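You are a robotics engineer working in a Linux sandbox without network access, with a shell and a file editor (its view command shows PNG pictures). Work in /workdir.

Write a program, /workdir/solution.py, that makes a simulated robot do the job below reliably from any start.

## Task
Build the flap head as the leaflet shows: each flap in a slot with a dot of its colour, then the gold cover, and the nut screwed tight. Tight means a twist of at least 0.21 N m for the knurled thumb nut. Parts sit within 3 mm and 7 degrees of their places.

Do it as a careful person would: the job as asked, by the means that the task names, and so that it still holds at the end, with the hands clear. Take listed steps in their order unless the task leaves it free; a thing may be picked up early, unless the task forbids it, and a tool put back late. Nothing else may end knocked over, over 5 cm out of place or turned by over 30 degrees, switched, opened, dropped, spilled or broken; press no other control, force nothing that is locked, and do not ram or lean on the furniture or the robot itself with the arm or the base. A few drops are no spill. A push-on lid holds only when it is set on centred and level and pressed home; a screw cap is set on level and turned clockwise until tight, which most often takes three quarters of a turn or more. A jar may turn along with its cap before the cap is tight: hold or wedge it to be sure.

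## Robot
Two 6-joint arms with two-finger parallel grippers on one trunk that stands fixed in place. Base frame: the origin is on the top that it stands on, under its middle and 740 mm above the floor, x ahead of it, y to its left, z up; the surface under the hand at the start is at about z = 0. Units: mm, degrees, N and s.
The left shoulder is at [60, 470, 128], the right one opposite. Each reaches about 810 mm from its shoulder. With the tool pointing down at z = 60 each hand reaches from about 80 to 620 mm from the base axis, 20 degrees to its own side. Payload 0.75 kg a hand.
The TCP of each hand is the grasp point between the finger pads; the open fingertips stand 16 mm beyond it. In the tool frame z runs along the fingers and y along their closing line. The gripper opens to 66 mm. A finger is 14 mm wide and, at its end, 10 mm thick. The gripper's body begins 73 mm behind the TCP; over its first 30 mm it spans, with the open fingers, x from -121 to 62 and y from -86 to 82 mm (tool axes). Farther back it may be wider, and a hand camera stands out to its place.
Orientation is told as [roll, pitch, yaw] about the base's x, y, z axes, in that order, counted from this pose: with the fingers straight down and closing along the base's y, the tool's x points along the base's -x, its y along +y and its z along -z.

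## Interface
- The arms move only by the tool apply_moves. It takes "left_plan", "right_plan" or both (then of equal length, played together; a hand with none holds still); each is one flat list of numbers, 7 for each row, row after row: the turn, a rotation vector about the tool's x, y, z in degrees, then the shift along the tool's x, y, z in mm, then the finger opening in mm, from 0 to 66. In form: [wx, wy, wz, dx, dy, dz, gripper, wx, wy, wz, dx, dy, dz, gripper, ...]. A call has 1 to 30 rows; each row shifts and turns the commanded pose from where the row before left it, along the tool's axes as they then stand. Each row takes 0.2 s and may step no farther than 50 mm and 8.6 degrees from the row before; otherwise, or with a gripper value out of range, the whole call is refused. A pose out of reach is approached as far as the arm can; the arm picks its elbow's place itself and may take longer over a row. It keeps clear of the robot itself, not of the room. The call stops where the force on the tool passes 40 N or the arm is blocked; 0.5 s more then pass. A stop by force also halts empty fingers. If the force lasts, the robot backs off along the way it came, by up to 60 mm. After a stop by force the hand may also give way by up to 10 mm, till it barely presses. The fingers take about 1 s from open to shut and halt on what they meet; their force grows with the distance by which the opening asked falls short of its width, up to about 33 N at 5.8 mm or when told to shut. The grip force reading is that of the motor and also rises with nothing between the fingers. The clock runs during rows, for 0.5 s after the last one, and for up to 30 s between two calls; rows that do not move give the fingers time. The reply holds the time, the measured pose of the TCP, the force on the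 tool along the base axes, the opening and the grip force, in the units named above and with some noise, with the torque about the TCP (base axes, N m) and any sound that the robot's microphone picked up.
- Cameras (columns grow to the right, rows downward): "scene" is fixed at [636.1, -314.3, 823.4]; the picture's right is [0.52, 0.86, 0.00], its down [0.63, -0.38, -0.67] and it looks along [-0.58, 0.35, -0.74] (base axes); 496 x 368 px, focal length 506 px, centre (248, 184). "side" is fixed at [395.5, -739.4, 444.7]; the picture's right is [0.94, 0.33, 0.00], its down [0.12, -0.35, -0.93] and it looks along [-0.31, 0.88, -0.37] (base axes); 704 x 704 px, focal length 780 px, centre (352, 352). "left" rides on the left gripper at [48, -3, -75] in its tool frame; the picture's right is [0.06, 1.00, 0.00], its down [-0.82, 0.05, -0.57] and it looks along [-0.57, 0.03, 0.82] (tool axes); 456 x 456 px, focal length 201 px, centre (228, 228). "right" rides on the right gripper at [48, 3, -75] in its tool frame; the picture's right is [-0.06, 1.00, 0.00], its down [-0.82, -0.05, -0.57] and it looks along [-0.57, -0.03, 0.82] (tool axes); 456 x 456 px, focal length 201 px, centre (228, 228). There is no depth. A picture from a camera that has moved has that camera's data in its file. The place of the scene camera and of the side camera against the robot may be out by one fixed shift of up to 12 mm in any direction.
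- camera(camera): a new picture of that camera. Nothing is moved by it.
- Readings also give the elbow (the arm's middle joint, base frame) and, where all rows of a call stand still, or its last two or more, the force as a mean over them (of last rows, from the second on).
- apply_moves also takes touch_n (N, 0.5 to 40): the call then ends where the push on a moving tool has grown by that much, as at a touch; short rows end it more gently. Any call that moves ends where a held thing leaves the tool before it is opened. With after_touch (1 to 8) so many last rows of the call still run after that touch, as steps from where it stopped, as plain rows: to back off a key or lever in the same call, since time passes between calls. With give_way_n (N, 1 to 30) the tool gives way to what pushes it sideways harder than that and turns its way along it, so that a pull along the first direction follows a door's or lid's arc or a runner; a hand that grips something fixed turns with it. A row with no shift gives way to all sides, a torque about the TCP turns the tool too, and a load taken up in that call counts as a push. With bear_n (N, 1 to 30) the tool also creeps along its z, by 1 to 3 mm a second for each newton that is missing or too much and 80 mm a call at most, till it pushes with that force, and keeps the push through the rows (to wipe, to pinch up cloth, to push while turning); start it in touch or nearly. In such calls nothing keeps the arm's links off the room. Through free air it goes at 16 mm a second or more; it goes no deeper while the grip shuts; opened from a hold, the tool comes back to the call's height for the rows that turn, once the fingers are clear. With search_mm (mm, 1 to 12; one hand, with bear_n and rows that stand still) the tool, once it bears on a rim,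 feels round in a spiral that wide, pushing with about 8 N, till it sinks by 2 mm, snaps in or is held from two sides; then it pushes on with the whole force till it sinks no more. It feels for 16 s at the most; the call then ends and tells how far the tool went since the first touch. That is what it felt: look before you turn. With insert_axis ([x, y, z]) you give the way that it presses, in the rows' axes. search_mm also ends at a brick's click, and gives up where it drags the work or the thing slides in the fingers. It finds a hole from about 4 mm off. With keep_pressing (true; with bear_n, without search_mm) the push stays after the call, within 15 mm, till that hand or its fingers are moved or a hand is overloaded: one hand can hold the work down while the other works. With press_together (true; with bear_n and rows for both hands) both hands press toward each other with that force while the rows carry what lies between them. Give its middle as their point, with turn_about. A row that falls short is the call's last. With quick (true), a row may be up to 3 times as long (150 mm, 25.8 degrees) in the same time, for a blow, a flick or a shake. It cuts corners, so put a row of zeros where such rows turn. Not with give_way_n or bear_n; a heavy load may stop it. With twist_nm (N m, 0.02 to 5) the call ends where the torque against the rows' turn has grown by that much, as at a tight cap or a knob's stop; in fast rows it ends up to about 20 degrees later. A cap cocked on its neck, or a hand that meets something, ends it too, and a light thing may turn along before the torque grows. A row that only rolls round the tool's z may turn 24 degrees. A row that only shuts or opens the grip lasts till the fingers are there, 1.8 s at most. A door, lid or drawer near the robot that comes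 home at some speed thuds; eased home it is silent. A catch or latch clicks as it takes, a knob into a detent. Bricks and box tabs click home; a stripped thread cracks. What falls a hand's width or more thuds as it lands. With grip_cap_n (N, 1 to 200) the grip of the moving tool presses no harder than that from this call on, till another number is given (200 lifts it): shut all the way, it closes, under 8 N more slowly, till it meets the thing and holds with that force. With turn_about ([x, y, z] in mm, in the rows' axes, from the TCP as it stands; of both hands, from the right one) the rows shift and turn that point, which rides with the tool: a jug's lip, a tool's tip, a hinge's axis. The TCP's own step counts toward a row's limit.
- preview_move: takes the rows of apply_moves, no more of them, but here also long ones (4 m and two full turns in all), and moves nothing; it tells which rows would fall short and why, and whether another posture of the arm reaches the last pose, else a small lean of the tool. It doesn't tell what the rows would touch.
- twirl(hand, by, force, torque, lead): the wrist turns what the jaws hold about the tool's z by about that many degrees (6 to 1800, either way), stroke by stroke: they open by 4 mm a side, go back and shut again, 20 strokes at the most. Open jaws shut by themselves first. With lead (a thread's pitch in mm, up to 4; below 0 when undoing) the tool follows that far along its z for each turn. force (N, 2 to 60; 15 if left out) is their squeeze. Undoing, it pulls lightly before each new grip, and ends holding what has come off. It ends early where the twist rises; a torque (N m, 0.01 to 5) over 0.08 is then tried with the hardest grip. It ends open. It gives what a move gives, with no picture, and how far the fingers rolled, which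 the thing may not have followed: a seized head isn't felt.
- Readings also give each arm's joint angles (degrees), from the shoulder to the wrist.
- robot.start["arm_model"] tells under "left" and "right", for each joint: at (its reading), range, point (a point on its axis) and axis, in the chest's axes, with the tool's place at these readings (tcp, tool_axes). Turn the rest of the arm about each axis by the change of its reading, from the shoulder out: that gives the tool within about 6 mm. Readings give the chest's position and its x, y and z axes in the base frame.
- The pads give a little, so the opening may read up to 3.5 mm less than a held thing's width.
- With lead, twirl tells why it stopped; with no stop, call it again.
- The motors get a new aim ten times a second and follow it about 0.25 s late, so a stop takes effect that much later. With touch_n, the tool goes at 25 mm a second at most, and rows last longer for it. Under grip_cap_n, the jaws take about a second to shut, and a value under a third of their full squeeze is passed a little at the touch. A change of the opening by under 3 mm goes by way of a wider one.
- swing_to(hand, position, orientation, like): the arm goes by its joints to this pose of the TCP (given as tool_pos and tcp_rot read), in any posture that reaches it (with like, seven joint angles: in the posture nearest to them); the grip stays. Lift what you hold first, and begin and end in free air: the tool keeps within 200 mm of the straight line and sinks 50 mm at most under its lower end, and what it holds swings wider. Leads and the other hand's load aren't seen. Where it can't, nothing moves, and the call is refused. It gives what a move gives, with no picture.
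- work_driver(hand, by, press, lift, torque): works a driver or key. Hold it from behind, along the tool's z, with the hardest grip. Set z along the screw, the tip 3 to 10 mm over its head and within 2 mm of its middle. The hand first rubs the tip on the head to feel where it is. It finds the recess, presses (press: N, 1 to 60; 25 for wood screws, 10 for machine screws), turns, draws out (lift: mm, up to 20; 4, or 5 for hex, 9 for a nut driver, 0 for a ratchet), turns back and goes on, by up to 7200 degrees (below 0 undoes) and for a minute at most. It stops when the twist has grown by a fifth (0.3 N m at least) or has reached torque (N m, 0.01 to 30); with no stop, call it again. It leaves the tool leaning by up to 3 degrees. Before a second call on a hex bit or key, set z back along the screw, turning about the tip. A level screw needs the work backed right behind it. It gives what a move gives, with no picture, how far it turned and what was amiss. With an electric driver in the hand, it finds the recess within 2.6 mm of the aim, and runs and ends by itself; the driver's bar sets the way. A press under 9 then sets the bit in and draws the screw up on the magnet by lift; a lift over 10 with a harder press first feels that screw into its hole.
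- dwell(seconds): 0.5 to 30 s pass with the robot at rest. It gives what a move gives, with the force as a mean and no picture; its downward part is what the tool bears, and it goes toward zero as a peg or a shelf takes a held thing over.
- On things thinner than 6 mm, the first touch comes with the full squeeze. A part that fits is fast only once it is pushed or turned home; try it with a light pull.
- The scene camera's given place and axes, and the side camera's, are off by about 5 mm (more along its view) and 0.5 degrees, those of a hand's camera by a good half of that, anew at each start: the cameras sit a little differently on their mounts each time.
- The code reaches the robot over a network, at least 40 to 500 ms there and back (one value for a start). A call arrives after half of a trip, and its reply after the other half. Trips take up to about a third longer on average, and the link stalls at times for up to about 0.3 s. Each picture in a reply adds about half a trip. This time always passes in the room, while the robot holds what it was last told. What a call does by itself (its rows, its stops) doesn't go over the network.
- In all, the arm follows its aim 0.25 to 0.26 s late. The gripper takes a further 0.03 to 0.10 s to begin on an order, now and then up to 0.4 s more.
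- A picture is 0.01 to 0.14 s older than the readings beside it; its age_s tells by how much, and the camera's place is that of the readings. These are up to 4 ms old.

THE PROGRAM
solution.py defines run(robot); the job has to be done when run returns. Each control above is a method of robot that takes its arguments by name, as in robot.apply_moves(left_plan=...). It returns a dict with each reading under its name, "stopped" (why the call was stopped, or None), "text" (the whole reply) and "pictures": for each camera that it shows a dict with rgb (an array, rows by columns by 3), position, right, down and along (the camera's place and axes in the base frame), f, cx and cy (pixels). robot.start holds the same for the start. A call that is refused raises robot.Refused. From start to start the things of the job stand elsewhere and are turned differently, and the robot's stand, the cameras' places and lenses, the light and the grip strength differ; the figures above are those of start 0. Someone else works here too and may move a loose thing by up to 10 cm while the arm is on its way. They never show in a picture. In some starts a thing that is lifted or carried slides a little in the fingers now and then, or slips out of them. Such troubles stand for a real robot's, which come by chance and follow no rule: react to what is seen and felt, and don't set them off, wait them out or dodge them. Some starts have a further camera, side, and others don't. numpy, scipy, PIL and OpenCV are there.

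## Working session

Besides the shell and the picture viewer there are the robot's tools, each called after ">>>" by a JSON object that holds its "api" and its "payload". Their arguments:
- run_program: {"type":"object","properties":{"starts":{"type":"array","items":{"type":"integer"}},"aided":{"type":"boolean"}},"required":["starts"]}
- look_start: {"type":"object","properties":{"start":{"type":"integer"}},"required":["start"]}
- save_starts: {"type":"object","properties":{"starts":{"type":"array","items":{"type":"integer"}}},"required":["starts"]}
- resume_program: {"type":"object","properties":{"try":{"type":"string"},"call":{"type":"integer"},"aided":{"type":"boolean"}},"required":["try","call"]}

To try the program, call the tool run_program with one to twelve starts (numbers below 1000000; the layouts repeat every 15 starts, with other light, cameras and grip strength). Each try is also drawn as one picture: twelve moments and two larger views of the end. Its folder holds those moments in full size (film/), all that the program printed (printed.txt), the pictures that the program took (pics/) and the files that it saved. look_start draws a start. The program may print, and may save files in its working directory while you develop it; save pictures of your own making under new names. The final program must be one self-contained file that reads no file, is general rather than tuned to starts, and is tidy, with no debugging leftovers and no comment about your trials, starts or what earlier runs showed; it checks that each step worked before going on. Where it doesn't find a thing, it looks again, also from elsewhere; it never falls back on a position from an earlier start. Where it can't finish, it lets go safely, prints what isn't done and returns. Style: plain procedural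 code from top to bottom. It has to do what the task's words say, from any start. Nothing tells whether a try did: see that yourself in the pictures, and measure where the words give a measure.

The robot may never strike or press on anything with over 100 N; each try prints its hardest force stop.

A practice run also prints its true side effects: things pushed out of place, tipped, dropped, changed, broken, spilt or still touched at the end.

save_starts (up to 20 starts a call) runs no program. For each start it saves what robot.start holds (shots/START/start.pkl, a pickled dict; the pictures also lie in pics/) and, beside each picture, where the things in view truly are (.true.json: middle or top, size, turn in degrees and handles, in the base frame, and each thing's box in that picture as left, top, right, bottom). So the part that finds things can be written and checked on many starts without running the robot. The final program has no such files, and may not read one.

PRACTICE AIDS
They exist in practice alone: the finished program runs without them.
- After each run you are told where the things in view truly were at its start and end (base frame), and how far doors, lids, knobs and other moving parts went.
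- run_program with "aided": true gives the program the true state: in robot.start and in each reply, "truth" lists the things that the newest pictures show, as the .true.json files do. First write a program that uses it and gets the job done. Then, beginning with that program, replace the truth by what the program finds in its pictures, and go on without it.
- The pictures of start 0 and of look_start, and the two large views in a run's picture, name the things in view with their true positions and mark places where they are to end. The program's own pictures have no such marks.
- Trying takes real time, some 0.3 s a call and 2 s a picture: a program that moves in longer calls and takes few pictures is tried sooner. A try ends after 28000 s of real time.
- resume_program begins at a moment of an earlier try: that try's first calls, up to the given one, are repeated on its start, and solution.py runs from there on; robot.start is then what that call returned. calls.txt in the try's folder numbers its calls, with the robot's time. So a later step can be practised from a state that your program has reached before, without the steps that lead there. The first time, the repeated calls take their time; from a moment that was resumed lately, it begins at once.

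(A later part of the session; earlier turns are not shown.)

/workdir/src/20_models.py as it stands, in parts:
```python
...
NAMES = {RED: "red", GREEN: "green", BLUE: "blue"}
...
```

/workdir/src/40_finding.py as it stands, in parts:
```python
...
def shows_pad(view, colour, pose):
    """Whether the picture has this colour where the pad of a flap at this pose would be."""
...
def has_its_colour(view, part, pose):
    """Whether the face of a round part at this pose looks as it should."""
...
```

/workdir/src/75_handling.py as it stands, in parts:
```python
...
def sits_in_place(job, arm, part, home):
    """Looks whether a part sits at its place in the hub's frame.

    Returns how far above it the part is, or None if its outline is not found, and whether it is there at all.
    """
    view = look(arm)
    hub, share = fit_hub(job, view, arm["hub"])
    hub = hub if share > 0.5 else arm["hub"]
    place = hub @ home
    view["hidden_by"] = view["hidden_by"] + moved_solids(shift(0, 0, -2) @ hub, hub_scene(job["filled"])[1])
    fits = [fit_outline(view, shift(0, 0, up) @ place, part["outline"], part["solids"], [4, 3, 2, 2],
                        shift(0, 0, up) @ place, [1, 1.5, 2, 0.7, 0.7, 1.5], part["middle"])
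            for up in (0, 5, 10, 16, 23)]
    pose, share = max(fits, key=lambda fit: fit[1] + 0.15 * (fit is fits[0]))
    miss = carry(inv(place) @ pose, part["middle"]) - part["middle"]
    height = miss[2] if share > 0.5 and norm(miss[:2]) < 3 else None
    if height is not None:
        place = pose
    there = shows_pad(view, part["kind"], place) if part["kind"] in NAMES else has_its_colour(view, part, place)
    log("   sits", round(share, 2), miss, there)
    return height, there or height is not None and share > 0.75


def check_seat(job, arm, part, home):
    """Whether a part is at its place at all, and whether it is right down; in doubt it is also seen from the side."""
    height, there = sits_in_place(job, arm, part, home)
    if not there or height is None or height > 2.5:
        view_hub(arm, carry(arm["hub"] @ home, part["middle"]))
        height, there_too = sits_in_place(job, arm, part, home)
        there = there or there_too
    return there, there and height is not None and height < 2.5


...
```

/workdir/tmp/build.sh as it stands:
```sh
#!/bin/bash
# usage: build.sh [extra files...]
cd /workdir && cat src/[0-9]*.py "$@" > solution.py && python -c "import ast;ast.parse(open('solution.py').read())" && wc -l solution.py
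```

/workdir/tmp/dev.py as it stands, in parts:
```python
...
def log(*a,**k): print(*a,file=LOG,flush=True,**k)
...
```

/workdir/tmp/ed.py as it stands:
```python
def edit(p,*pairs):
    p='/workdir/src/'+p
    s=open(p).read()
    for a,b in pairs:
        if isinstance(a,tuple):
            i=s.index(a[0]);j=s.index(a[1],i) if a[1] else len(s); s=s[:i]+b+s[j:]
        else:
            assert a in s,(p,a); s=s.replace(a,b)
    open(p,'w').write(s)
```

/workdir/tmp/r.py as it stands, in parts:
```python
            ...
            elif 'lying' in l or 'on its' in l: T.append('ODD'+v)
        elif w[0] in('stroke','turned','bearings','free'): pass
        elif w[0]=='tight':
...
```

```bash
cd /workdir; for s in 0 1 2 4 9 12; do echo == $s; awk '/DROP/{n++} n>0' runs/029_start$s/log.txt | sed 's/ *\[view \([0-9]*\) t=[0-9]*\]/#\1 /g' | grep -E "DROP|STAND|PUT|FETCH|PRESS|fix aim after: stop|held|BOTH|sits|pick 0\.[0-5]" | cut -c1-100 | awk '{$1=$1};1' | head -40 | paste -sd'|' ; done
```

```text
== 0
DROP cover 0.95 [159. 61.85 138.74]|#87 sits 0.13 [-0.38 0.4 -0.62] False|#88 sits 0.17 [-0.77 0.36 -0.51] False|FETCH cover [165.37 69.94 81.58] cost 0.17|#93 held [ 0.2 0.16 0.02 0. -0.02 0.81] 54.9|DROP cover 0.56 [155.02 58.79 133.2 ]|#94 sits 0.05 [-0.24 0.06 -0.31] False|#95 sits 0.12 [-0.37 0.16 -0.32] False|FETCH cover [158.2 67.93 79.93] cost 0.26|#100 held [ 0.03 -0.23 0.01 0.12 -0.02 0.32] 55.0|DROP cover 0.45 [153.01 61.99 134.79]|#101 sits 0.12 [ 0.12 -0.22 -0.14] False|#102 sits 0.18 [-0.16 0.14 -0.75] False|FETCH cover [164.23 67.54 82.42] cost 0.14|held None 26.4|PUT DOWN [240.82 138.47 20.24]|fix aim after: stopped in row 1 (left hand): the held thing left the tool; the commanded pose is|FETCH cover [160.16 79.4 83.4 ] cost 0.11|#112 held [-0.01 0.87 -0.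 -0.4 -0. 0.78] 55.0|DROP cover 0.46 [155.06 65.92 132.27]|#113 sits 0.13 [-0.15 0.23 -0.25] False|#114 sits 0.33 [ 0.17 -0.08 0.25] False|FETCH cover [155.07 65.61 83.17] cost 0.12|#119 held [-0.1 0.57 0.01 -0.53 -0.04 0.49] 52.1|#122 sits 0.9 [0.04 0.16 0.19] True|FETCH nut [ 57.62 102.69 12.03] cost 0.03|#127 held [ 0.24 1.65 0.03 -0.49 -0.1 0.73] 31.1|DROP nut 0.68 [104.32 63.13 137.67]|#128 sits 0.09 [ 0.36 -0.24 0.1 ] False|#129 sits 0.33 [-0.08 0.22 -1.69] False|FETCH nut [-65.94 51.38 20.02] cost 11.26|FETCH nut [-70.27 47.78 16.73] cost 13.95
== 1
DROP cover 0.53 [193.73 168.95 135.42]|#93 sits 0.05 [-0.44 -0.08 -0.11] False|#94 sits 0.05 [ 0.06 -0.07 0.65] False|FETCH cover [192.21 166.36 6.75] cost 0.11|#99 held [-0.19 -0.89 0. -0.75 -0.02 -0.74] 52.6|DROP cover 0.33 [185.74 145.87 134.04]|#100 sits 0.06 [-0.45 -0.17 -0.16] False|#101 sits 0.02 [-0.01 -0.1 0.56] False|FETCH cover [281.32 185.65 6.71] cost 0.0|#107 held [ 0.01 -0.99 -0.01 0.13 0.04 -1.31] 52.4|DROP cover 0.46 [232.58 142.33 129.1 ]|#108 sits 0.05 [ 0.23 -0.26 -0.04] False|#109 sits 0.04 [-0.05 0.08 -0.7 ] False|FETCH cover [235.02 167.03 7.59] cost 0.01|#114 held [-0.27 -0.86 0.08 -0.78 -0.3 -0.41] 53.2|PUT DOWN [233.04 165.97 21.4 ]|FETCH cover [231.97 168.66 6.59] cost 0.01|#119 held [-0.24 -0.94 0.08 -0.15 -0.29 -0.84] 52.6|DROP cover 0.83 [184.07 104.27 143.03]|#120 sits 0.08 [-0.43 0.13 -0.15] False|#121 sits 0.0 [-0. 0.07 -0.35] False|FETCH cover [214.24 194.19 6.29] cost 0.01|#126 held [-0.46 3.01 0.01 -1.58 0.02 0.37] 52.8|#129 sits 0.75 [-0.1 0.18 0.23] True|FETCH nut [ 38.85 208.47 10.83] cost 0.0|#134 held [ 0.24 0.05 0.06 0.07 -0.14 0.05] 30.3|DROP nut 0.93 [125.8 102.63 141.98]|#135 sits 0.05 [-0.02 -0.54 0.25] False|#136 sits 0.12 [-0.1 0.25 -2.03] False|FETCH nut [ -5.06 193.91 16.75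] cost 0.0|#138 pick 0.34 [ 0. -0. 0. -0. 0. 0.]|FETCH nut [209.76 8.42 11.51] cost 0.06|#143 pick 0.26 [-0. 0. 0. 0. -0. 0.]|FETCH nut [ -8.5 191.99 11.78] cost 0.0|#152 pick 0.52 [ 0. 0. -0. 0. 0. 0.]|FETCH nut [ -4.07 194.2 17.73] cost 0.0|#161 pick 0.37 [ 0. 0. -0. -0. -0. 0.]|FETCH nut [ -9.64 191.27 9.96] cost 0.01|#164 pick 0.28 [-0. 0. 0. -0. 0. 0.]|FETCH nut [ -3.38 194.89 19.23] cost 0.03
== 2
DROP cover 0.73 [201.51 64.64 140.01]|#90 sits 0.68 [-0.69 0.47 2.44] False|#91 sits 0.15 [-0.03 0.08 -0.87] False
== 4
DROP cover 0.84 [112.89 116.33 139.37]|#97 sits 0.05 [ 0.22 -0.04 0.02] False|#98 sits 0.14 [-0.43 0.09 0.19] False|FETCH cover [112.86 121.62 83.68] cost 0.1|#104 held [-0.28 0.42 0.01 0.64 -0.08 0.14] 53.9|DROP cover 0.77 [110.73 105.55 139.29]|#105 sits 0.03 [-0.03 0.11 0.13] True|#106 sits 0.24 [-0.66 0.09 0.72] True|PRESS|#107 sits 0.04 [ 0.08 -0.02 -0.23] False|#108 sits 0.19 [-0.41 0.07 0.23] True|PRESS|#109 sits 0.13 [ 0.24 0.59 -0.5 ] True|#110 sits 0.14 [-0.2 0.02 0.17] True|FETCH nut [ 20.33 209.6 12.65] cost 0.0|#115 held [-0.12 1.62 0.03 -0.77 -0.08 0.38] 29.5|DROP nut 0.57 [ 56.91 147.77 134.3 ]|#116 sits 0.2 [-0.1 -0.23 -1.06] True|#117 sits 0.35 [-0.32 0.03 0.71] False|#118 sits 0.34 [-0.03 -0.1 0.19] False|#119 sits 0.33 [-0.66 0.03 1.11] False|FETCH nut [ 82.43 200.69 9.32] cost 0.02|#124 held [-0.17 -0.09 0.02 -0.5 -0.12 -0.35] 30.6|DROP nut 0.97 [ 95.9 103.5 141.07]|#125 sits 0.26 [ 0.66 0. -0.08] True|#126 sits 0.39 [-0.92 0.1 1.06] False|#127 sits 0.28 [-0.06 0.13 -0.06] False|#128 sits 0.31 [-0.61 0.19 -0.36] False|FETCH nut [-51.94 28.11 9.05] cost 134.99|FETCH nut [-41.07 33.74 14.79] cost 38.41|FETCH nut [-50.28 30.89 11.95] cost 90.5|FETCH nut [27.09 25.53 16.83] cost 46.81|FETCH nut [81.22 70.71 89.08] cost 0.13|#159 pick 0.47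 [-0. 0. -0. 0. 0. 0.]
== 9
DROP cover 1.0 [106.48 100.71 140.44]|#90 sits 0.04 [0.37 0.01 0.02] True|#91 sits 0.1 [ 0.13 0.09 -0.37] False|PRESS|#92 sits 0.07 [ 0.53 -0.06 0.61] False|#93 sits 0.09 [-0.04 -0.07 0.11] False|FETCH cover [107.9 107.35 84.93] cost 0.07|#98 held [-0.07 0.38 -0. 0.05 -0.01 0.69] 54.7|DROP cover 0.88 [112.21 100.69 146. ]|#99 sits 0.03 [ 0.15 -0.06 0.03] True|#100 sits 0.15 [-0.5 -0.15 -1.06] False|PRESS|#101 sits 0.04 [-0.01 -0.07 -0. ] False|#102 sits 0.15 [-0.44 -0.12 -0.99] False|FETCH cover [111.78 100.51 77.91] cost 0.43|#108 held [-0.42 -0.66 -0.02 -0.36 -0.09 -0.39] 52.3|DROP cover 0.48 [113.21 103.85 135.47]|#109 sits 0.04 [-0.14 0.05 -0.01] False|#110 sits 0.13 [-0.28 0.09 -1.55] False|FETCH cover [ 95.64 118.16 85.26] cost 0.07|#115 held [-0.3 0.28 0.02 0.49 -0.11 1.32] 55.1|DROP cover 0.38 [102.12 107.25 131.23]|#116 sits 0.08 [0.16 0.34 0.15] False|#117 sits 0.15 [-0.25 0.07 -1.57] False|FETCH cover [106.93 119.53 84.28] cost 0.09|#122 held [ 0.06 0.84 0.06 -0.53 -0.17 -0.27] 52.9|#125 sits 0.79 [ 0.07 -0.03 -0.19] True|FETCH nut [ 74.26 219.51 12.56] cost 0.01|fix aim after: stopped in row 7 (left hand): the held thing left the tool; the commanded pose is|FETCH nut [ 73.38 221.23 17.02] cost 0.0|#134 held [-0.08 0.81 0.03 0.19 -0.13 0.82] 30.1|DROP nut 0.38 [ 79.35 175.33 128.24]|#135 sits 0.06 [-0.29 -0.02 -0.03] False|#136 sits 0.27 [ 0.13 0.02 -1.31] False|FETCH nut [ 81.63 175.48 10.84] cost 0.13|#141 held [ 0.07 0.15 0.02 0.27 -0.05 -1.18] 30.0|DROP nut 0.37 [ 86.89 146.89 132.12]|#142 sits 0.05 [-0.29 -0.21 0.14] False|#143 sits 0.21 [ 0.13 0.09 -1.04] False|FETCH nut [ 85.85 149.24 15.65] cost 0.02
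== 12
DROP cover 0.41 [215.25 166.02 132.57]|#89 sits 0.01 [-0.07 -0.09 -0.07] False|#90 sits 0.16 [ 0.03 0.19 -0.82] False|FETCH cover [208.56 163.61 5.71] cost 0.01|#95 held [-0.44 -0.5 -0.01 -0.1 -0.15 0.16] 52.5|DROP cover 0.49 [193.02 109.75 132.74]|#96 sits 0.0 [ 0.1 -0.08 -0.03] False|#97 sits 0.14 [ 0.09 0.07 -0.46] False|FETCH cover [200.78 123.76 5.89] cost 0.08|#102 held [-0.21 0.03 -0.03 -0.08 0.05 0.02] 54.0|DROP cover 0.31 [194. 100.84 130.87]|#103 sits 0.03 [0.46 0.13 0.07] False|#104 sits 0.16 [ 0.1 0.04 -0.08] False|FETCH cover [193.56 135.98 5.55] cost 0.05|#109 held [-0.23 0.11 0. 0.07 -0.06 0.12] 54.3|DROP cover 0.46 [183.93 99.68 132.05]|#110 sits 0.0 [ 0.12 -0.01 -0.02] False|#111 sits 0.16 [-0.21 0.16 -0.74] False
```

```bash
cd /workdir; grep -h -A3 "DROP flap" runs/028_*/log.txt | grep sits | sed 's/ *\[view [0-9]* t=[0-9]*\]//' | awk '{print $2,$NF}' | paste -sd' '; echo; cat runs/02[6789]_*/log.txt | awk '/SLOT/{k=1} /FETCH/{k=0} /DROP/{k=0} k&&/sits/' | sed 's/.*sits//' | awk '{b=int($1*10)/10; c[b" "$NF]++} END{for(k in c) print k,c[k]}' | sort | paste -sd';'; grep -h SLOT runs/02[36789]_*/log.txt | sed 's/.*cost //' | awk '{print $1}' | sort -n | tail -5 | paste -sd' '
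```

```text
0.25 False 0.4 False 0.15 False 0.36 False 0.19 False 0.34 False 0.2 False 0.19 False 0.28 False 0.18 False 0.27 False 0.18 False 0.25 False 0.29 False 0.27 False 0.21 False 0.07 False 0.0 False 0.32 False 0.22 False 0.4 False 0.29 False

0.5 True 2;0.7 True 35;0.8 False 1;0.8 True 106;0.9 False 2;0.9 True 58;1 True 10
0.48 0.54 0.55 1.77 3.16
```

```bash
cd /workdir/tmp; cat > e.py <<'EOF'
from ed import edit
edit('75_handling.py',
 (('''    there = shows_pad(view''','def check_seat'),'''    log("   sits", round(share, 2), miss, shows_pad(view, part["kind"], place) if part["kind"] in NAMES else has_its_colour(view, part, place))
    if part["kind"] in NAMES:
        return height, shows_pad(view, part["kind"], place) or height is not None and share > 0.75
    return height, height is not None and has_its_colour(view, part, place)


'''))
EOF
python e.py; sed -i "s/elif w\[0\] in('stroke','turned','bearings','free')/elif w[0] in('stroke','turned','bearings','free','low')/" r.py
cat > d.sh <<'EOF'
#!/bin/bash
cd /workdir; python tmp/r.py $1 ${2:-400} | grep -v -E "^   (S[0-9]|Fcover) c=0.[0-9]+: (slid[^ ]* )?v+ L (H[0-9.]* )+ok( -)*$"
EOF
chmod +x d.sh; cd ..; tmp/build.sh tmp/dev.py; cp -r src tmp/src_030
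```

```text
1856 solution.py
```

>>> {"api": "run_program", "payload": {"starts": [60,61,62,63,64,65,66,67,68,69,70,71]}}

```text
start 60: the program ran to its end; ended at 1288 s after 646 calls; force stops 0; side effects: none; picture: runs/030_start60/film.png
truly, at the start (base frame, mm): red abrasive flap middle [70.0, -176.0, 26.0], turned -175.0 degrees; green abrasive flap middle [137.0, -217.0, 26.0], turned -175.0 degrees; blue abrasive flap middle [6.0, -181.0, 26.0], turned -175.0 degrees; red abrasive flap middle [130.0, -125.0, 26.0], turned -175.0 degrees; green abrasive flap middle [66.0, -130.0, 26.0], turned -175.0 degrees; blue abrasive flap middle [73.0, -222.0, 26.0], turned -175.0 degrees; red abrasive flap middle [10.0, -227.0, 26.0], turned -175.0 degrees; green abrasive flap middle [2.0, -135.0, 26.0], turned -175.0 degrees; blue abrasive flap middle [134.0, -171.0, 26.0], turned -175.0 degrees; gold cover disc middle [174.0, 181.0, 5.0], turned 63.0 degrees; knurled thumb nut middle [56.0, 106.0, 8.0], turned 79.0 degrees; sample clevis pin middle [155.0, 630.0, 38.0], turned 110.0 degrees; black pin block middle [155.0, 630.0, 9.0], turned 86.0 degrees; new element middle [215.0, -630.0, 15.0], turned 90.0 degrees
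truly, at the end (base frame, mm): red abrasive flap middle [199.0, 20.0, 57.0], turned 0.0 degrees; green abrasive flap middle [188.0, 48.0, 57.0], turned 40.0 degrees; blue abrasive flap middle [114.0, 5.0, 57.0], turned -160.0 degrees; red abrasive flap middle [133.0, -18.0, 57.0], turned -120.0 degrees; green abrasive flap middle [114.0, 35.0, 57.0], turned 160.0 degrees; blue abrasive flap middle [163.0, 63.0, 58.0], turned 80.0 degrees; red abrasive flap middle [133.0, 57.0, 57.0], turned 120.0 degrees; green abrasive flap middle [162.0, -23.0, 57.0], turned -80.0 degrees; blue abrasive flap middle [188.0, -8.0, 57.0], turned -40.0 degrees; gold cover disc middle [155.0, 19.0, 81.0], turned 48.0 degrees; knurled thumb nut middle [155.0, 20.0, 93.0], turned 54.0 degrees; new element middle [215.0, -630.0, 15.0], turned 90.0 degrees; sample clevis pin middle [155.0, 630.0, 38.0], turned 110.0 degrees; black pin block middle [155.0, 630.0, 9.0], turned 86.0 degrees; cream flap holder middle [70.0, -176.0, 8.0], turned 94.0 degrees
The flap head is built and its nut is tight.

start 61: the program ran to its end; ended at 1476 s after 715 calls; force stops 0; side effects: none; picture: runs/030_start61/film.png
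truly, at the start (base frame, mm): red abrasive flap middle [91.0, -159.0, 26.0], turned -167.0 degrees; green abrasive flap middle [164.0, -189.0, 26.0], turned -167.0 degrees; blue abrasive flap middle [29.0, -173.0, 26.0], turned -167.0 degrees; red abrasive flap middle [143.0, -99.0, 26.0], turned -167.0 degrees; green abrasive flap middle [81.0, -114.0, 26.0], turned -167.0 degrees; blue abrasive flap middle [102.0, -204.0, 26.0], turned -167.0 degrees; red abrasive flap middle [40.0, -218.0, 26.0], turned -167.0 degrees; green abrasive flap middle [19.0, -129.0, 26.0], turned -167.0 degrees; blue abrasive flap middle [154.0, -144.0, 26.0], turned -167.0 degrees; gold cover disc middle [232.0, 252.0, 5.0], turned 121.0 degrees; knurled thumb nut middle [43.0, 215.0, 8.0], turned 117.0 degrees; sample clevis pin middle [155.0, 680.0, 38.0], turned 110.0 degrees; black pin block middle [155.0, 680.0, 9.0], turned 86.0 degrees; new element middle [215.0, -580.0, 15.0], turned 90.0 degrees
truly, at the end (base frame, mm): red abrasive flap middle [133.0, 33.0, 57.0], turned -120.0 degrees; green abrasive flap middle [188.0, 98.0, 57.0], turned 40.0 degrees; blue abrasive flap middle [163.0, 113.0, 57.0], turned 80.0 degrees; red abrasive flap middle [198.0, 70.0, 57.0], turned 0.0 degrees; green abrasive flap middle [114.0, 85.0, 57.0], turned 160.0 degrees; blue abrasive flap middle [188.0, 42.0, 57.0], turned -40.0 degrees; red abrasive flap middle [133.0, 108.0, 57.0], turned 120.0 degrees; green abrasive flap middle [162.0, 27.0, 57.0], turned -80.0 degrees; blue abrasive flap middle [114.0, 55.0, 57.0], turned -160.0 degrees; gold cover disc middle [155.0, 69.0, 81.0], turned 101.0 degrees; knurled thumb nut middle [155.0, 70.0, 93.0], turned 133.0 degrees; new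 element middle [215.0, -580.0, 15.0], turned 90.0 degrees; sample clevis pin middle [155.0, 680.0, 38.0], turned 110.0 degrees; black pin block middle [155.0, 680.0, 9.0], turned 86.0 degrees; cream flap holder middle [91.0, -158.0, 8.0], turned 102.0 degrees; clear filter bowl middle [185.0, -780.0, 92.0], turned 90.0 degrees
The flap head is built and its nut is tight.

start 62: the program ran to its end; ended at 1168 s after 640 calls; force stops 0; side effects: none; picture: runs/030_start62/film.png
truly, at the start (base frame, mm): red abrasive flap middle [63.0, -186.0, 26.0], turned -169.0 degrees; green abrasive flap middle [135.0, -219.0, 26.0], turned -169.0 degrees; blue abrasive flap middle [1.0, -198.0, 26.0], turned -169.0 degrees; red abrasive flap middle [118.0, -129.0, 26.0], turned -169.0 degrees; green abrasive flap middle [55.0, -141.0, 26.0], turned -169.0 degrees; blue abrasive flap middle [72.0, -231.0, 26.0], turned -169.0 degrees; red abrasive flap middle [9.0, -243.0, 26.0], turned -169.0 degrees; green abrasive flap middle [-8.0, -153.0, 26.0], turned -169.0 degrees; blue abrasive flap middle [126.0, -174.0, 26.0], turned -169.0 degrees; gold cover disc middle [261.0, 135.0, 5.0], turned 55.0 degrees; knurled thumb nut middle [136.0, 215.0, 8.0], turned 60.0 degrees; sample clevis pin middle [155.0, 630.0, 38.0], turned 110.0 degrees; black pin block middle [155.0, 630.0, 9.0], turned 86.0 degrees; cream flap holder middle [64.0, -186.0, 8.0], turned 101.0 degrees
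truly, at the end (base frame, mm): red abrasive flap middle [198.0, 20.0, 57.0], turned 0.0 degrees; green abrasive flap middle [188.0, 48.0, 57.0], turned 40.0 degrees; blue abrasive flap middle [114.0, 5.0, 57.0], turned -160.0 degrees; red abrasive flap middle [133.0, -17.0, 57.0], turned -120.0 degrees; green abrasive flap middle [114.0, 35.0, 58.0], turned 160.0 degrees; blue abrasive flap middle [163.0, 63.0, 57.0], turned 80.0 degrees; red abrasive flap middle [133.0, 58.0, 58.0], turned 120.0 degrees; green abrasive flap middle [163.0, -23.0, 57.0], turned -80.0 degrees; blue abrasive flap middle [188.0, -8.0, 57.0], turned -40.0 degrees; gold cover disc middle [155.0, 20.0, 81.0], turned 68.0 degrees; knurled thumb nut middle [155.0, 20.0, 93.0], turned 50.0 degrees; new element middle [215.0, -630.0, 15.0], turned 90.0 degrees; cream flap holder middle [64.0, -186.0, 8.0], turned 100.0 degrees
The flap head is built and its nut is tight.

start 63: the program ran to its end; ended at 1006 s after 581 calls; force stops 0; side effects: none; picture: runs/030_start63/film.png
truly, at the start (base frame, mm): red abrasive flap middle [77.0, -162.0, 26.0], turned 166.0 degrees; green abrasive flap middle [127.0, -223.0, 26.0], turned 166.0 degrees; blue abrasive flap middle [15.0, -146.0, 26.0], turned 166.0 degrees; red abrasive flap middle [150.0, -134.0, 26.0], turned 166.0 degrees; green abrasive flap middle [88.0, -118.0, 26.0], turned 166.0 degrees; blue abrasive flap middle [65.0, -207.0, 26.0], turned 166.0 degrees; red abrasive flap middle [3.0, -191.0, 26.0], turned 166.0 degrees; green abrasive flap middle [26.0, -102.0, 26.0], turned 166.0 degrees; blue abrasive flap middle [139.0, -178.0, 26.0], turned 166.0 degrees; gold cover disc middle [247.0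, 143.0, 5.0], turned 127.0 degrees; knurled thumb nut middle [103.0, 126.0, 8.0], turned 107.0 degrees; sample clevis pin middle [155.0, 630.0, 38.0], turned 110.0 degrees; black pin block middle [155.0, 630.0, 9.0], turned 86.0 degrees; new element middle [215.0, -630.0, 15.0], turned 90.0 degrees
truly, at the end (base frame, mm): red abrasive flap middle [198.0, 20.0, 57.0], turned 0.0 degrees; green abrasive flap middle [188.0, 48.0, 57.0], turned 40.0 degrees; blue abrasive flap middle [163.0, 63.0, 57.0], turned 80.0 degrees; red abrasive flap middle [133.0, -18.0, 57.0], turned -120.0 degrees; green abrasive flap middle [114.0, 35.0, 58.0], turned 160.0 degrees; blue abrasive flap middle [188.0, -8.0, 57.0], turned -40.0 degrees; red abrasive flap middle [133.0, 58.0, 57.0], turned 120.0 degrees; green abrasive flap middle [162.0, -23.0, 57.0], turned -80.0 degrees; blue abrasive flap middle [114.0, 5.0, 57.0], turned -160.0 degrees; gold cover disc middle [156.0, 20.0, 81.0], turned 124.0 degrees; knurled thumb nut middle [155.0, 20.0, 93.0], turned 105.0 degrees; new element middle [215.0, -630.0, 15.0], turned 90.0 degrees; cream flap holder middle [77.0, -162.0, 8.0], turned 75.0 degrees
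The flap head is built and its nut is tight.

start 64: the program ran to its end; ended at 1070 s after 655 calls; force stops 0; side effects: none; picture: runs/030_start64/film.png
truly, at the start (base frame, mm): red abrasive flap middle [101.0, -148.0, 26.0], turned -176.0 degrees; green abrasive flap middle [168.0, -190.0, 26.0], turned -176.0 degrees; blue abrasive flap middle [37.0, -152.0, 26.0], turned -176.0 degrees; red abrasive flap middle [162.0, -98.0, 26.0], turned -176.0 degrees; green abrasive flap middle [98.0, -102.0, 26.0], turned -176.0 degrees; blue abrasive flap middle [104.0, -194.0, 26.0], turned -176.0 degrees; red abrasive flap middle [40.0, -198.0, 26.0], turned -176.0 degrees; green abrasive flap middle [34.0, -106.0, 26.0], turned -176.0 degrees; blue abrasive flap middle [165.0, -144.0, 26.0], turned -176.0 degrees; gold cover disc middle [138.0, 202.0, 5.0], turned 96.0 degrees; knurled thumb nut middle [21.0, 212.0, 8.0], turned 109.0 degrees; sample clevis pin middle [105.0, 680.0, 38.0], turned 110.0 degrees; new element middle [165.0, -580.0, 15.0], turned 90.0 degrees; black pin block middle [105.0, 680.0, 9.0], turned 86.0 degrees
truly, at the end (base frame, mm): red abrasive flap middle [148.0, 70.0, 57.0], turned 0.0 degrees; green abrasive flap middle [138.0, 98.0, 57.0], turned 40.0 degrees; blue abrasive flap middle [113.0, 113.0, 57.0], turned 80.0 degrees; red abrasive flap middle [83.0, 32.0, 57.0], turned -120.0 degrees; green abrasive flap middle [64.0, 85.0, 57.0], turned 160.0 degrees; blue abrasive flap middle [138.0, 42.0, 57.0], turned -40.0 degrees; red abrasive flap middle [83.0, 108.0, 57.0], turned 120.0 degrees; green abrasive flap middle [113.0, 27.0, 57.0], turned -80.0 degrees; blue abrasive flap middle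 [64.0, 55.0, 57.0], turned -160.0 degrees; gold cover disc middle [105.0, 70.0, 81.0], turned 72.0 degrees; knurled thumb nut middle [105.0, 70.0, 93.0], turned 103.0 degrees; new element middle [165.0, -580.0, 15.0], turned 90.0 degrees; sample clevis pin middle [105.0, 680.0, 38.0], turned 110.0 degrees; cream flap holder middle [100.0, -148.0, 8.0], turned 92.0 degrees; black pin block middle [105.0, 680.0, 9.0], turned 86.0 degrees; clear filter bowl middle [135.0, -780.0, 92.0], turned 90.0 degrees
The flap head is built and its nut is tight.

start 65: the program ran to its end; ended at 1099 s after 623 calls; force stops 0; side effects: none; picture: runs/030_start65/film.png
truly, at the start (base frame, mm): red abrasive flap middle [99.0, -161.0, 26.0], turned -172.0 degrees; green abrasive flap middle [168.0, -198.0, 26.0], turned -172.0 degrees; blue abrasive flap middle [35.0, -169.0, 26.0], turned -172.0 degrees; red abrasive flap middle [156.0, -106.0, 26.0], turned -172.0 degrees; green abrasive flap middle [93.0, -115.0, 26.0], turned -172.0 degrees; blue abrasive flap middle [105.0, -206.0, 26.0], turned -172.0 degrees; red abrasive flap middle [42.0, -215.0, 26.0], turned -172.0 degrees; green abrasive flap middle [29.0, -124.0, 26.0], turned -172.0 degrees; blue abrasive flap middle [162.0, -152.0, 26.0], turned -172.0 degrees; gold cover disc middle [271.0, 227.0, 5.0], turned 78.0 degrees; knurled thumb nut middle [114.0, 149.0, 8.0], turned 94.0 degrees; sample clevis pin middle [155.0, 630.0, 38.0], turned 110.0 degrees; black pin block middle [155.0, 630.0, 9.0], turned 86.0 degrees; cream flap holder middle [99.0, -161.0, 8.0], turned 98.0 degrees
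truly, at the end (base frame, mm): red abrasive flap middle [133.0, 58.0, 58.0], turned 120.0 degrees; green abrasive flap middle [189.0, 48.0, 58.0], turned 40.0 degrees; blue abrasive flap middle [163.0, 63.0, 57.0], turned 80.0 degrees; red abrasive flap middle [133.0, -17.0, 57.0], turned -120.0 degrees; green abrasive flap middle [114.0, 35.0, 57.0], turned 160.0 degrees; blue abrasive flap middle [188.0, -8.0, 57.0], turned -40.0 degrees; red abrasive flap middle [198.0, 20.0, 57.0], turned 0.0 degrees; green abrasive flap middle [162.0, -23.0, 57.0], turned -80.0 degrees; blue abrasive flap middle [114.0, 5.0, 57.0], turned -160.0 degrees; gold cover disc middle [155.0, 19.0, 81.0], turned 67.0 degrees; knurled thumb nut middle [155.0, 20.0, 93.0], turned 123.0 degrees; sample clevis pin middle [155.0, 630.0, 38.0], turned 110.0 degrees; new element middle [215.0, -630.0, 15.0], turned 90.0 degrees; black pin block middle [155.0, 630.0, 9.0], turned 86.0 degrees; cream flap holder middle [98.0, -158.0, 8.0], turned 98.0 degrees
The flap head is built and its nut is tight.

start 66: the program ran to its end; ended at 979 s after 588 calls; force stops 0; side effects: none; picture: runs/030_start66/film.png
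truly, at the start (base frame, mm): red abrasive flap middle [93.0, -190.0, 26.0], turned 150.0 degrees; green abrasive flap middle [125.0, -262.0, 26.0], turned 150.0 degrees; blue abrasive flap middle [38.0, -157.0, 26.0], turned 150.0 degrees; red abrasive flap middle [172.0, -183.0, 26.0], turned 150.0 degrees; green abrasive flap middle [117.0, -150.0, 26.0], turned 150.0 degrees; blue abrasive flap middle [70.0, -230.0, 26.0], turned 150.0 degrees; red abrasive flap middle [15.0, -197.0, 26.0], turned 150.0 degrees; green abrasive flap middle [62.0, -118.0, 26.0], turned 150.0 degrees; blue abrasive flap middle [148.0, -222.0, 26.0], turned 150.0 degrees; gold cover disc middle [288.0, 143.0, 5.0], turned 79.0 degrees; knurled thumb nut middle [5.0, 241.0, 8.0], turned 105.0 degrees; new element middle [215.0, -580.0, 15.0], turned 90.0 degrees; cream flap holder middle [93.0, -190.0, 8.0], turned 60.0 degrees; sample clevis pin middle [155.0, 680.0, 38.0], turned 110.0 degrees; black pin block middle [155.0, 680.0, 9.0], turned 86.0 degrees
truly, at the end (base frame, mm): red abrasive flap middle [133.0, 32.0, 57.0], turned -120.0 degrees; green abrasive flap middle [114.0, 85.0, 57.0], turned 160.0 degrees; blue abrasive flap middle [114.0, 55.0, 57.0], turned -160.0 degrees; red abrasive flap middle [133.0, 108.0, 57.0], turned 120.0 degrees; green abrasive flap middle [162.0, 27.0, 57.0], turned -80.0 degrees; blue abrasive flap middle [188.0, 42.0, 57.0], turned -40.0 degrees; red abrasive flap middle [198.0, 70.0, 57.0], turned 0.0 degrees; green abrasive flap middle [188.0, 98.0, 57.0], turned 40.0 degrees; blue abrasive flap middle [163.0, 113.0, 58.0], turned 80.0 degrees; gold cover disc middle [156.0, 70.0, 81.0], turned 106.0 degrees; knurled thumb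 nut middle [155.0, 70.0, 93.0], turned 133.0 degrees; new element middle [215.0, -580.0, 15.0], turned 90.0 degrees; cream flap holder middle [97.0, -183.0, 8.0], turned 61.0 degrees; sample clevis pin middle [155.0, 680.0, 38.0], turned 110.0 degrees; black pin block middle [155.0, 680.0, 9.0], turned 86.0 degrees
The flap head is built and its nut is tight.

start 67: the program ran to its end; ended at 1243 s after 683 calls; force stops 3, the hardest at 58 N; side effects: none; picture: runs/030_start67/film.png
truly, at the start (base frame, mm): red abrasive flap middle [210.0, 151.0, 26.0], turned 15.0 degrees; green abrasive flap middle [137.0, 179.0, 26.0], turned 15.0 degrees; blue abrasive flap middle [272.0, 167.0, 26.0], turned 15.0 degrees; red abrasive flap middle [160.0, 90.0, 26.0], turned 15.0 degrees; green abrasive flap middle [222.0, 107.0, 26.0], turned 15.0 degrees; blue abrasive flap middle [199.0, 196.0, 26.0], turned 15.0 degrees; red abrasive flap middle [261.0, 212.0, 26.0], turned 15.0 degrees; green abrasive flap middle [284.0, 123.0, 26.0], turned 15.0 degrees; blue abrasive flap middle [149.0, 135.0, 26.0], turned 15.0 degrees; gold cover disc middle [3.0, -255.0, 5.0], turned -103.0 degrees; knurled thumb nut middle [146.0, -251.0, 8.0], turned -79.0 degrees; cream flap holder middle [210.0, 151.0, 8.0], turned -75.0 degrees; sample clevis pin middle [145.0, -680.0, 38.0], turned -70.0 degrees; black pin block middle [145.0, -680.0, 9.0], turned -94.0 degrees
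truly, at the end (base frame, mm): red abrasive flap middle [167.0, -108.0, 57.0], turned -60.0 degrees; green abrasive flap middle [112.0, -98.0, 57.0], turned -140.0 degrees; blue abrasive flap middle [186.0, -55.0, 58.0], turned 20.0 degrees; red abrasive flap middle [102.0, -70.0, 57.0], turned -180.0 degrees; green abrasive flap middle [138.0, -27.0, 57.0], turned 100.0 degrees; blue abrasive flap middle [112.0, -42.0, 57.0], turned 140.0 degrees; red abrasive flap middle [167.0, -32.0, 57.0], turned 60.0 degrees; green abrasive flap middle [186.0, -85.0, 57.0], turned -20.0 degrees; blue abrasive flap middle [137.0, -113.0, 57.0], turned -100.0 degrees; gold cover disc middle [145.0, -69.0, 81.0], turned -130.0 degrees; knurled thumb nut middle [145.0, -70.0, 93.0], turned -80.0 degrees; cream flap holder middle [210.0, 152.0, 8.0], turned -75.0 degrees; sample clevis pin middle [145.0, -680.0, 38.0], turned -70.0 degrees; black pin block middle [145.0, -680.0, 9.0], turned -94.0 degrees; leaflet middle [464.0, 780.0, 133.0], turned -90.0 degrees; clear filter bowl middle [115.0, 780.0, 92.0], turned -90.0 degrees
The flap head is built and its nut is tight.

start 68: the program ran to its end; ended at 1252 s after 622 calls; force stops 0; side effects: none; picture: runs/030_start68/film.png
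truly, at the start (base frame, mm): red abrasive flap middle [143.0, -193.0, 26.0], turned -147.0 degrees; green abrasive flap middle [221.0, -197.0, 26.0], turned -147.0 degrees; blue abrasive flap middle [89.0, -227.0, 26.0], turned -147.0 degrees; red abrasive flap middle [172.0, -119.0, 26.0], turned -147.0 degrees; green abrasive flap middle [118.0, -154.0, 26.0], turned -147.0 degrees; blue abrasive flap middle [168.0, -231.0, 26.0], turned -147.0 degrees; red abrasive flap middle [114.0, -266.0, 26.0], turned -147.0 degrees; green abrasive flap middle [64.0, -188.0, 26.0], turned -147.0 degrees; blue abrasive flap middle [197.0, -158.0, 26.0], turned -147.0 degrees; gold cover disc middle [251.0, 266.0, 5.0], turned 117.0 degrees; knurled thumb nut middle [122.0, 298.0, 8.0], turned 52.0 degrees; sample clevis pin middle [155.0, 680.0, 38.0], turned 110.0 degrees; new element middle [215.0, -580.0, 15.0], turned 90.0 degrees; black pin block middle [155.0, 680.0, 9.0], turned 86.0 degrees; cream flap holder middle [143.0, -193.0, 8.0], turned 123.0 degrees
truly, at the end (base frame, mm): red abrasive flap middle [133.0, 108.0, 57.0], turned 120.0 degrees; green abrasive flap middle [188.0, 98.0, 57.0], turned 40.0 degrees; blue abrasive flap middle [188.0, 42.0, 57.0], turned -40.0 degrees; red abrasive flap middle [198.0, 70.0, 57.0], turned 0.0 degrees; green abrasive flap middle [163.0, 27.0, 57.0], turned -80.0 degrees; blue abrasive flap middle [162.0, 113.0, 57.0], turned 80.0 degrees; red abrasive flap middle [134.0, 32.0, 57.0], turned -119.0 degrees; green abrasive flap middle [114.0, 85.0, 57.0], turned 160.0 degrees; blue abrasive flap middle [114.0, 55.0, 57.0], turned -160.0 degrees; gold cover disc middle [156.0, 70.0, 81.0], turned 112.0 degrees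; knurled thumb nut middle [155.0, 70.0, 93.0], turned 17.0 degrees; new element middle [215.0, -580.0, 15.0], turned 90.0 degrees; cream flap holder middle [143.0, -194.0, 8.0], turned 123.0 degrees; sample clevis pin middle [155.0, 680.0, 38.0], turned 110.0 degrees; black pin block middle [155.0, 680.0, 9.0], turned 86.0 degrees; clear filter bowl middle [185.0, -780.0, 92.0], turned 90.0 degrees
The flap head is built and its nut is tight.

start 69: the program ran to its end; ended at 1110 s after 669 calls; force stops 0; side effects: none; picture: runs/030_start69/film.png
truly, at the start (base frame, mm): red abrasive flap middle [91.0, -163.0, 26.0], turned 159.0 degrees; green abrasive flap middle [135.0, -229.0, 26.0], turned 159.0 degrees; blue abrasive flap middle [32.0, -140.0, 26.0], turned 159.0 degrees; red abrasive flap middle [168.0, -143.0, 26.0], turned 159.0 degrees; green abrasive flap middle [108.0, -120.0, 26.0], turned 159.0 degrees; blue abrasive flap middle [75.0, -206.0, 26.0], turned 159.0 degrees; red abrasive flap middle [15.0, -183.0, 26.0], turned 159.0 degrees; green abrasive flap middle [48.0, -97.0, 26.0], turned 159.0 degrees; blue abrasive flap middle [151.0, -186.0, 26.0], turned 159.0 degrees; gold cover disc middle [106.0, 297.0, 5.0], turned 73.0 degrees; knurled thumb nut middle [68.0, 224.0, 8.0], turned 120.0 degrees; new element middle [165.0, -580.0, 15.0], turned 90.0 degrees; sample clevis pin middle [105.0, 680.0, 38.0], turned 110.0 degrees; black pin block middle [105.0, 680.0, 9.0], turned 86.0 degrees; cream flap holder middle [92.0, -163.0, 8.0], turned 69.0 degrees
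truly, at the end (base frame, mm): red abrasive flap middle [83.0, 108.0, 58.0], turned 120.0 degrees; green abrasive flap middle [138.0, 98.0, 57.0], turned 40.0 degrees; blue abrasive flap middle [138.0, 42.0, 57.0], turned -40.0 degrees; red abrasive flap middle [83.0, 32.0, 57.0], turned -120.0 degrees; green abrasive flap middle [112.0, 27.0, 57.0], turned -80.0 degrees; blue abrasive flap middle [64.0, 55.0, 57.0], turned -160.0 degrees; red abrasive flap middle [148.0, 70.0, 57.0], turned 0.0 degrees; green abrasive flap middle [64.0, 85.0, 57.0], turned 160.0 degrees; blue abrasive flap middle [112.0, 113.0, 57.0], turned 80.0 degrees; gold cover disc middle [106.0, 70.0, 81.0], turned 65.0 degrees; knurled thumb nut middle [105.0, 70.0, 93.0], turned 100.0 degrees; new element middle [165.0, -580.0, 15.0], turned 90.0 degrees; cream flap holder middle [90.0, -167.0, 8.0], turned 68.0 degrees; sample clevis pin middle [105.0, 680.0, 38.0], turned 110.0 degrees; black pin block middle [105.0, 680.0, 9.0], turned 86.0 degrees; clear filter bowl middle [135.0, -780.0, 92.0], turned 90.0 degrees
The flap head is built and its nut is tight.

start 70: the program ran to its end; ended at 1159 s after 651 calls; force stops 0; side effects: none; picture: runs/030_start70/film.png
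truly, at the start (base frame, mm): red abrasive flap middle [76.0, -174.0, 26.0], turned -164.0 degrees; green abrasive flap middle [150.0, -201.0, 26.0], turned -164.0 degrees; blue abrasive flap middle [15.0, -192.0, 26.0], turned -164.0 degrees; red abrasive flap middle [125.0, -113.0, 26.0], turned -164.0 degrees; green abrasive flap middle [64.0, -130.0, 26.0], turned -164.0 degrees; blue abrasive flap middle [89.0, -218.0, 26.0], turned -164.0 degrees; red abrasive flap middle [27.0, -236.0, 26.0], turned -164.0 degrees; green abrasive flap middle [2.0, -147.0, 26.0], turned -164.0 degrees; blue abrasive flap middle [138.0, -157.0, 26.0], turned -164.0 degrees; gold cover disc middle [82.0, 301.0, 5.0], turned 118.0 degrees; knurled thumb nut middle [41.0, 171.0, 8.0], turned 96.0 degrees; sample clevis pin middle [105.0, 680.0, 38.0], turned 110.0 degrees; black pin block middle [105.0, 680.0, 9.0], turned 86.0 degrees; new element middle [165.0, -580.0, 15.0], turned 90.0 degrees
truly, at the end (base frame, mm): red abrasive flap middle [148.0, 70.0, 57.0], turned 0.0 degrees; green abrasive flap middle [112.0, 27.0, 57.0], turned -80.0 degrees; blue abrasive flap middle [113.0, 113.0, 57.0], turned 80.0 degrees; red abrasive flap middle [83.0, 32.0, 57.0], turned -120.0 degrees; green abrasive flap middle [64.0, 85.0, 57.0], turned 160.0 degrees; blue abrasive flap middle [138.0, 42.0, 57.0], turned -40.0 degrees; red abrasive flap middle [83.0, 108.0, 58.0], turned 120.0 degrees; green abrasive flap middle [139.0, 98.0, 58.0], turned 40.0 degrees; blue abrasive flap middle [64.0, 55.0, 57.0], turned -160.0 degrees; gold cover disc middle [106.0, 70.0, 81.0], turned 104.0 degrees; knurled thumb nut middle [105.0, 70.0, 93.0], turned 50.0 degrees; new element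 middle [165.0, -580.0, 15.0], turned 90.0 degrees; cream flap holder middle [76.0, -173.0, 8.0], turned 106.0 degrees; sample clevis pin middle [105.0, 680.0, 38.0], turned 110.0 degrees; black pin block middle [105.0, 680.0, 9.0], turned 86.0 degrees; clear filter bowl middle [135.0, -780.0, 92.0], turned 90.0 degrees
The flap head is built and its nut is tight.

start 71: the program ran to its end; ended at 1353 s after 660 calls; force stops 0; side effects: none; picture: runs/030_start71/film.png
truly, at the start (base frame, mm): red abrasive flap middle [73.0, -186.0, 26.0], turned -142.0 degrees; green abrasive flap middle [152.0, -183.0, 26.0], turned -142.0 degrees; blue abrasive flap middle [22.0, -225.0, 26.0], turned -142.0 degrees; red abrasive flap middle [95.0, -110.0, 26.0], turned -142.0 degrees; green abrasive flap middle [45.0, -149.0, 26.0], turned -142.0 degrees; blue abrasive flap middle [101.0, -222.0, 26.0], turned -142.0 degrees; red abrasive flap middle [51.0, -261.0, 26.0], turned -142.0 degrees; green abrasive flap middle [-6.0, -189.0, 26.0], turned -142.0 degrees; blue abrasive flap middle [123.0, -146.0, 26.0], turned -142.0 degrees; gold cover disc middle [301.0, 194.0, 5.0], turned 83.0 degrees; knurled thumb nut middle [112.0, 244.0, 8.0], turned 53.0 degrees; new element middle [215.0, -580.0, 15.0], turned 90.0 degrees; sample clevis pin middle [155.0, 680.0, 38.0], turned 110.0 degrees; black pin block middle [155.0, 680.0, 9.0], turned 86.0 degrees
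truly, at the end (base frame, mm): red abrasive flap middle [134.0, 108.0, 57.0], turned 120.0 degrees; green abrasive flap middle [188.0, 98.0, 57.0], turned 40.0 degrees; blue abrasive flap middle [163.0, 113.0, 57.0], turned 80.0 degrees; red abrasive flap middle [198.0, 70.0, 57.0], turned 0.0 degrees; green abrasive flap middle [162.0, 27.0, 57.0], turned -80.0 degrees; blue abrasive flap middle [188.0, 42.0, 57.0], turned -40.0 degrees; red abrasive flap middle [133.0, 33.0, 57.0], turned -120.0 degrees; green abrasive flap middle [114.0, 85.0, 57.0], turned 160.0 degrees; blue abrasive flap middle [114.0, 55.0, 57.0], turned -160.0 degrees; gold cover disc middle [155.0, 69.0, 81.0], turned 66.0 degrees; knurled thumb nut middle [155.0, 70.0, 93.0], turned 65.0 degrees; new element middle [215.0, -580.0, 15.0], turned 90.0 degrees; sample clevis pin middle [155.0, 680.0, 38.0], turned 110.0 degrees; cream flap holder middle [73.0, -186.0, 8.0], turned 128.0 degrees; black pin block middle [155.0, 680.0, 9.0], turned 86.0 degrees; clear filter bowl middle [185.0, -780.0, 92.0], turned 90.0 degrees
The flap head is built and its nut is tight.
```

```bash
cd /workdir; tmp/d.sh 030 420; grep -h "tight " runs/030_*/log.txt | awk '{printf "%.2f/%.2f ",$3,$4}'
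```

```text
== 030_start60 grip 32.3 plain 7
   S1 c=0.02: vvvvv L L rim[-0.11,-0.24,0.07] vvvvv L H ok
   S2 c=0.03: vvvvv L L rim[0.12,0.97,-1.36] vvvv L H ok
   Fcover c=0.0: vvvvv L L rim[-1.01,-0.06,-2.09] vvvvv L L H ok
   Fnut c=0.05: vvv L |OFF CENTRE ok
== 030_start61 grip 29.8 plain 6
   S3 c=0.07: vvvvv L L rim[-0.51,0.94,-1.29] vv L [it sank and bears again,or ] L slid#24[0.09,13.44,-0.38,-6.73,0.39,9.54] L rim[0.63,-1.89,1.73] vvvv L [it sank and bears again,or ] L H3.94 H3.25 H sits#25[0.84,-0.04,0.28,0.02]False
   S1 c=0.07: v L L rim[-1.52,-0.85,1.22] vvv L [it sank and bears again,or ] L slid#42[-0.28,11.71,0.47,-4.47,-0.4,7.83] L H18.75 H17.6 H16.66 sits#43[0.66,-0.07,0.23,21.21]False sits#44[0.44,-0.25,-0.02,10.6]True |PRESS [the force on the tool change] sits#45[0.59,0.62,-0.31,15.09]True sits#46[0.46,0.42,0.34,10.58]True |PRESS sits#47[0.73,0.48,-0.23,10.61]True sits#48[0.5,0.04,-0.24,9.61]True
   Fcover c=0.01: |PUT DOWN [232.46 248.32  20.26]
   Fnut c=0.0: p0.03#106
   Fnut c=0.0: vvv L |OFF CENTRE ok
== 030_start62 grip 24.3 plain 11
   Fnut c=0.0: vv L slid#97[0.07,4.8,0.02,-1.09,-0.06,0.23] L rim[-0.2,0.7,-0.3] vvvv L |OFF CENTRE |OFF CENTRE TIGHT0.10 ok
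== 030_start63 grip 32.8 plain 9
   S0 c=0.02: vv L H sits#15[0.84,0.3,0.09,-0.35]False
   S1 c=0.02: p0.61#35 vvv L H3.64 H ok
   S4 c=0.02: p0.61#43 vv L H ok
== 030_start64 grip 33.2 plain 10
   S5 c=0.33: vvvvv L L rim[0.85,0.17,-0.98] vv L [it sank and bears again,or ] L H ok
   Fnut c=0.0: vvvvv L |OFF CENTRE TIGHT0.12 ok
== 030_start65 grip 27.6 plain 5
   S0 c=0.02: vv L H sits#15[0.91,0.15,0.3,-0.44]False
   S3 c=0.02: vvv L L rim[-0.49,1.42,-1.28] vvvv L [it sank and bears again,or ] L H ok
   S6 c=0.05: vvv L H sits#32[0.84,0.21,0.04,-0.82]False
   S1 c=0.02: vvv L L rim[0.84,0.84,-2.51] vvvv L H H ok
   S2 c=0.02: vvv L H sits#65[0.76,0.4,0.5,-0.16]False
   S5 c=0.03: vvvv L H sits#73[0.82,0.25,0.18,0.59]False
== 030_start66 grip 33.1 plain 11
== 030_start67 grip 32.9 plain 7
   S0 c=0.07: vvv L H4.81 H sits#17[0.81,0.38,-0.3,-0.17]False
   S3 c=0.07: vvvvv L slid#25[0.24,-3.05,-0.03,1.58,0.2,-7.98] L rim[1.32,-2.49,-0.8] vvvvv L [it sank and bears again,or ] L slid#26[0.13,8.76,0.04,-5.88,-0.05,7.21] L H16.89 H15.99 H15.12 sits#27[0.75,0.34,-0.06,16.29]False sits#28[0.64,1.35,0.38,10.51]True |PRESS [the force on the tool change] sits#29[0.73,0.38,0.93,14.35]True [the force on the tool passed] sits#30[0.8,0.37,0.89,14.31]True |PRESS [the force on the to
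   S7 c=0.37: vvvvv L L rim[0.39,0.86,-3.32] vvvvv L [it sank and bears again,or ] L H3.27 H3.27 H ok
== 030_start68 grip 23.0 plain 5
   S3 c=0.08: vvv L H6.39 H5.89 H4.35 sits#23[0.94,0.81,-0.02,3.02]True ok -
   S1 c=0.07: slid#39[-0.22,-4.03,0.09,2.17,-0.12,-5.78] vvv L slid#41[-0.1,-2.24,-0.1,0.94,-0.03,-3.28] L rim[0.89,0.72,-1.05] vv L [it sank and bears again,or ] L H ok
== 030_start69 grip 20.0 plain 8
   S2 c=0.06: vvvvv L L rim[0.27,1.31,-1.52] vvvv L H H ok
   Fnut c=0.01: vv L L rim[0.12,0.3,-0.22] vvvvv L ok
== 030_start70 grip 32.8 plain 5
   S3 c=0.05: vvvv L L rim[-0.29,-0.5,-1.15] vvvvv L H3.87 H ok
   S6 c=0.09: vvvv L L rim[-0.61,-0.03,-3.68] vvvvv L H ok
   S2 c=0.05: slid#62[-0.6,-2.0,-0.32,0.56,-0.06,-3.47] slid#63[-0.12,-1.57,-0.07,1.01,-0.11,-3.65] vvvvv L H5.87 H ok
   S8 c=0.02: vvvvv L L rim[1.45,-0.05,2.85] vvvvv L H ok - - -
   Fnut c=0.07: h0.68#99 vvvvv L ok
== 030_start71 grip 26.3 plain 8
   S3 c=0.08: vvvvv L L rim[-0.54,0.86,-1.3] vvvvv L L H ok -
   Fnut c=0.0: vvv L L rim[0.3,-0.5,-0.53] vvv L ok
0.39/0.08 0.37/0.11 0.10/0.08 0.43/0.08 0.38/0.08 0.12/0.12 0.38/0.12 0.37/0.10 0.44/0.10 0.40/0.08 0.43/0.09 0.46/0.10 0.41/0.11 0.44/0.09 
```

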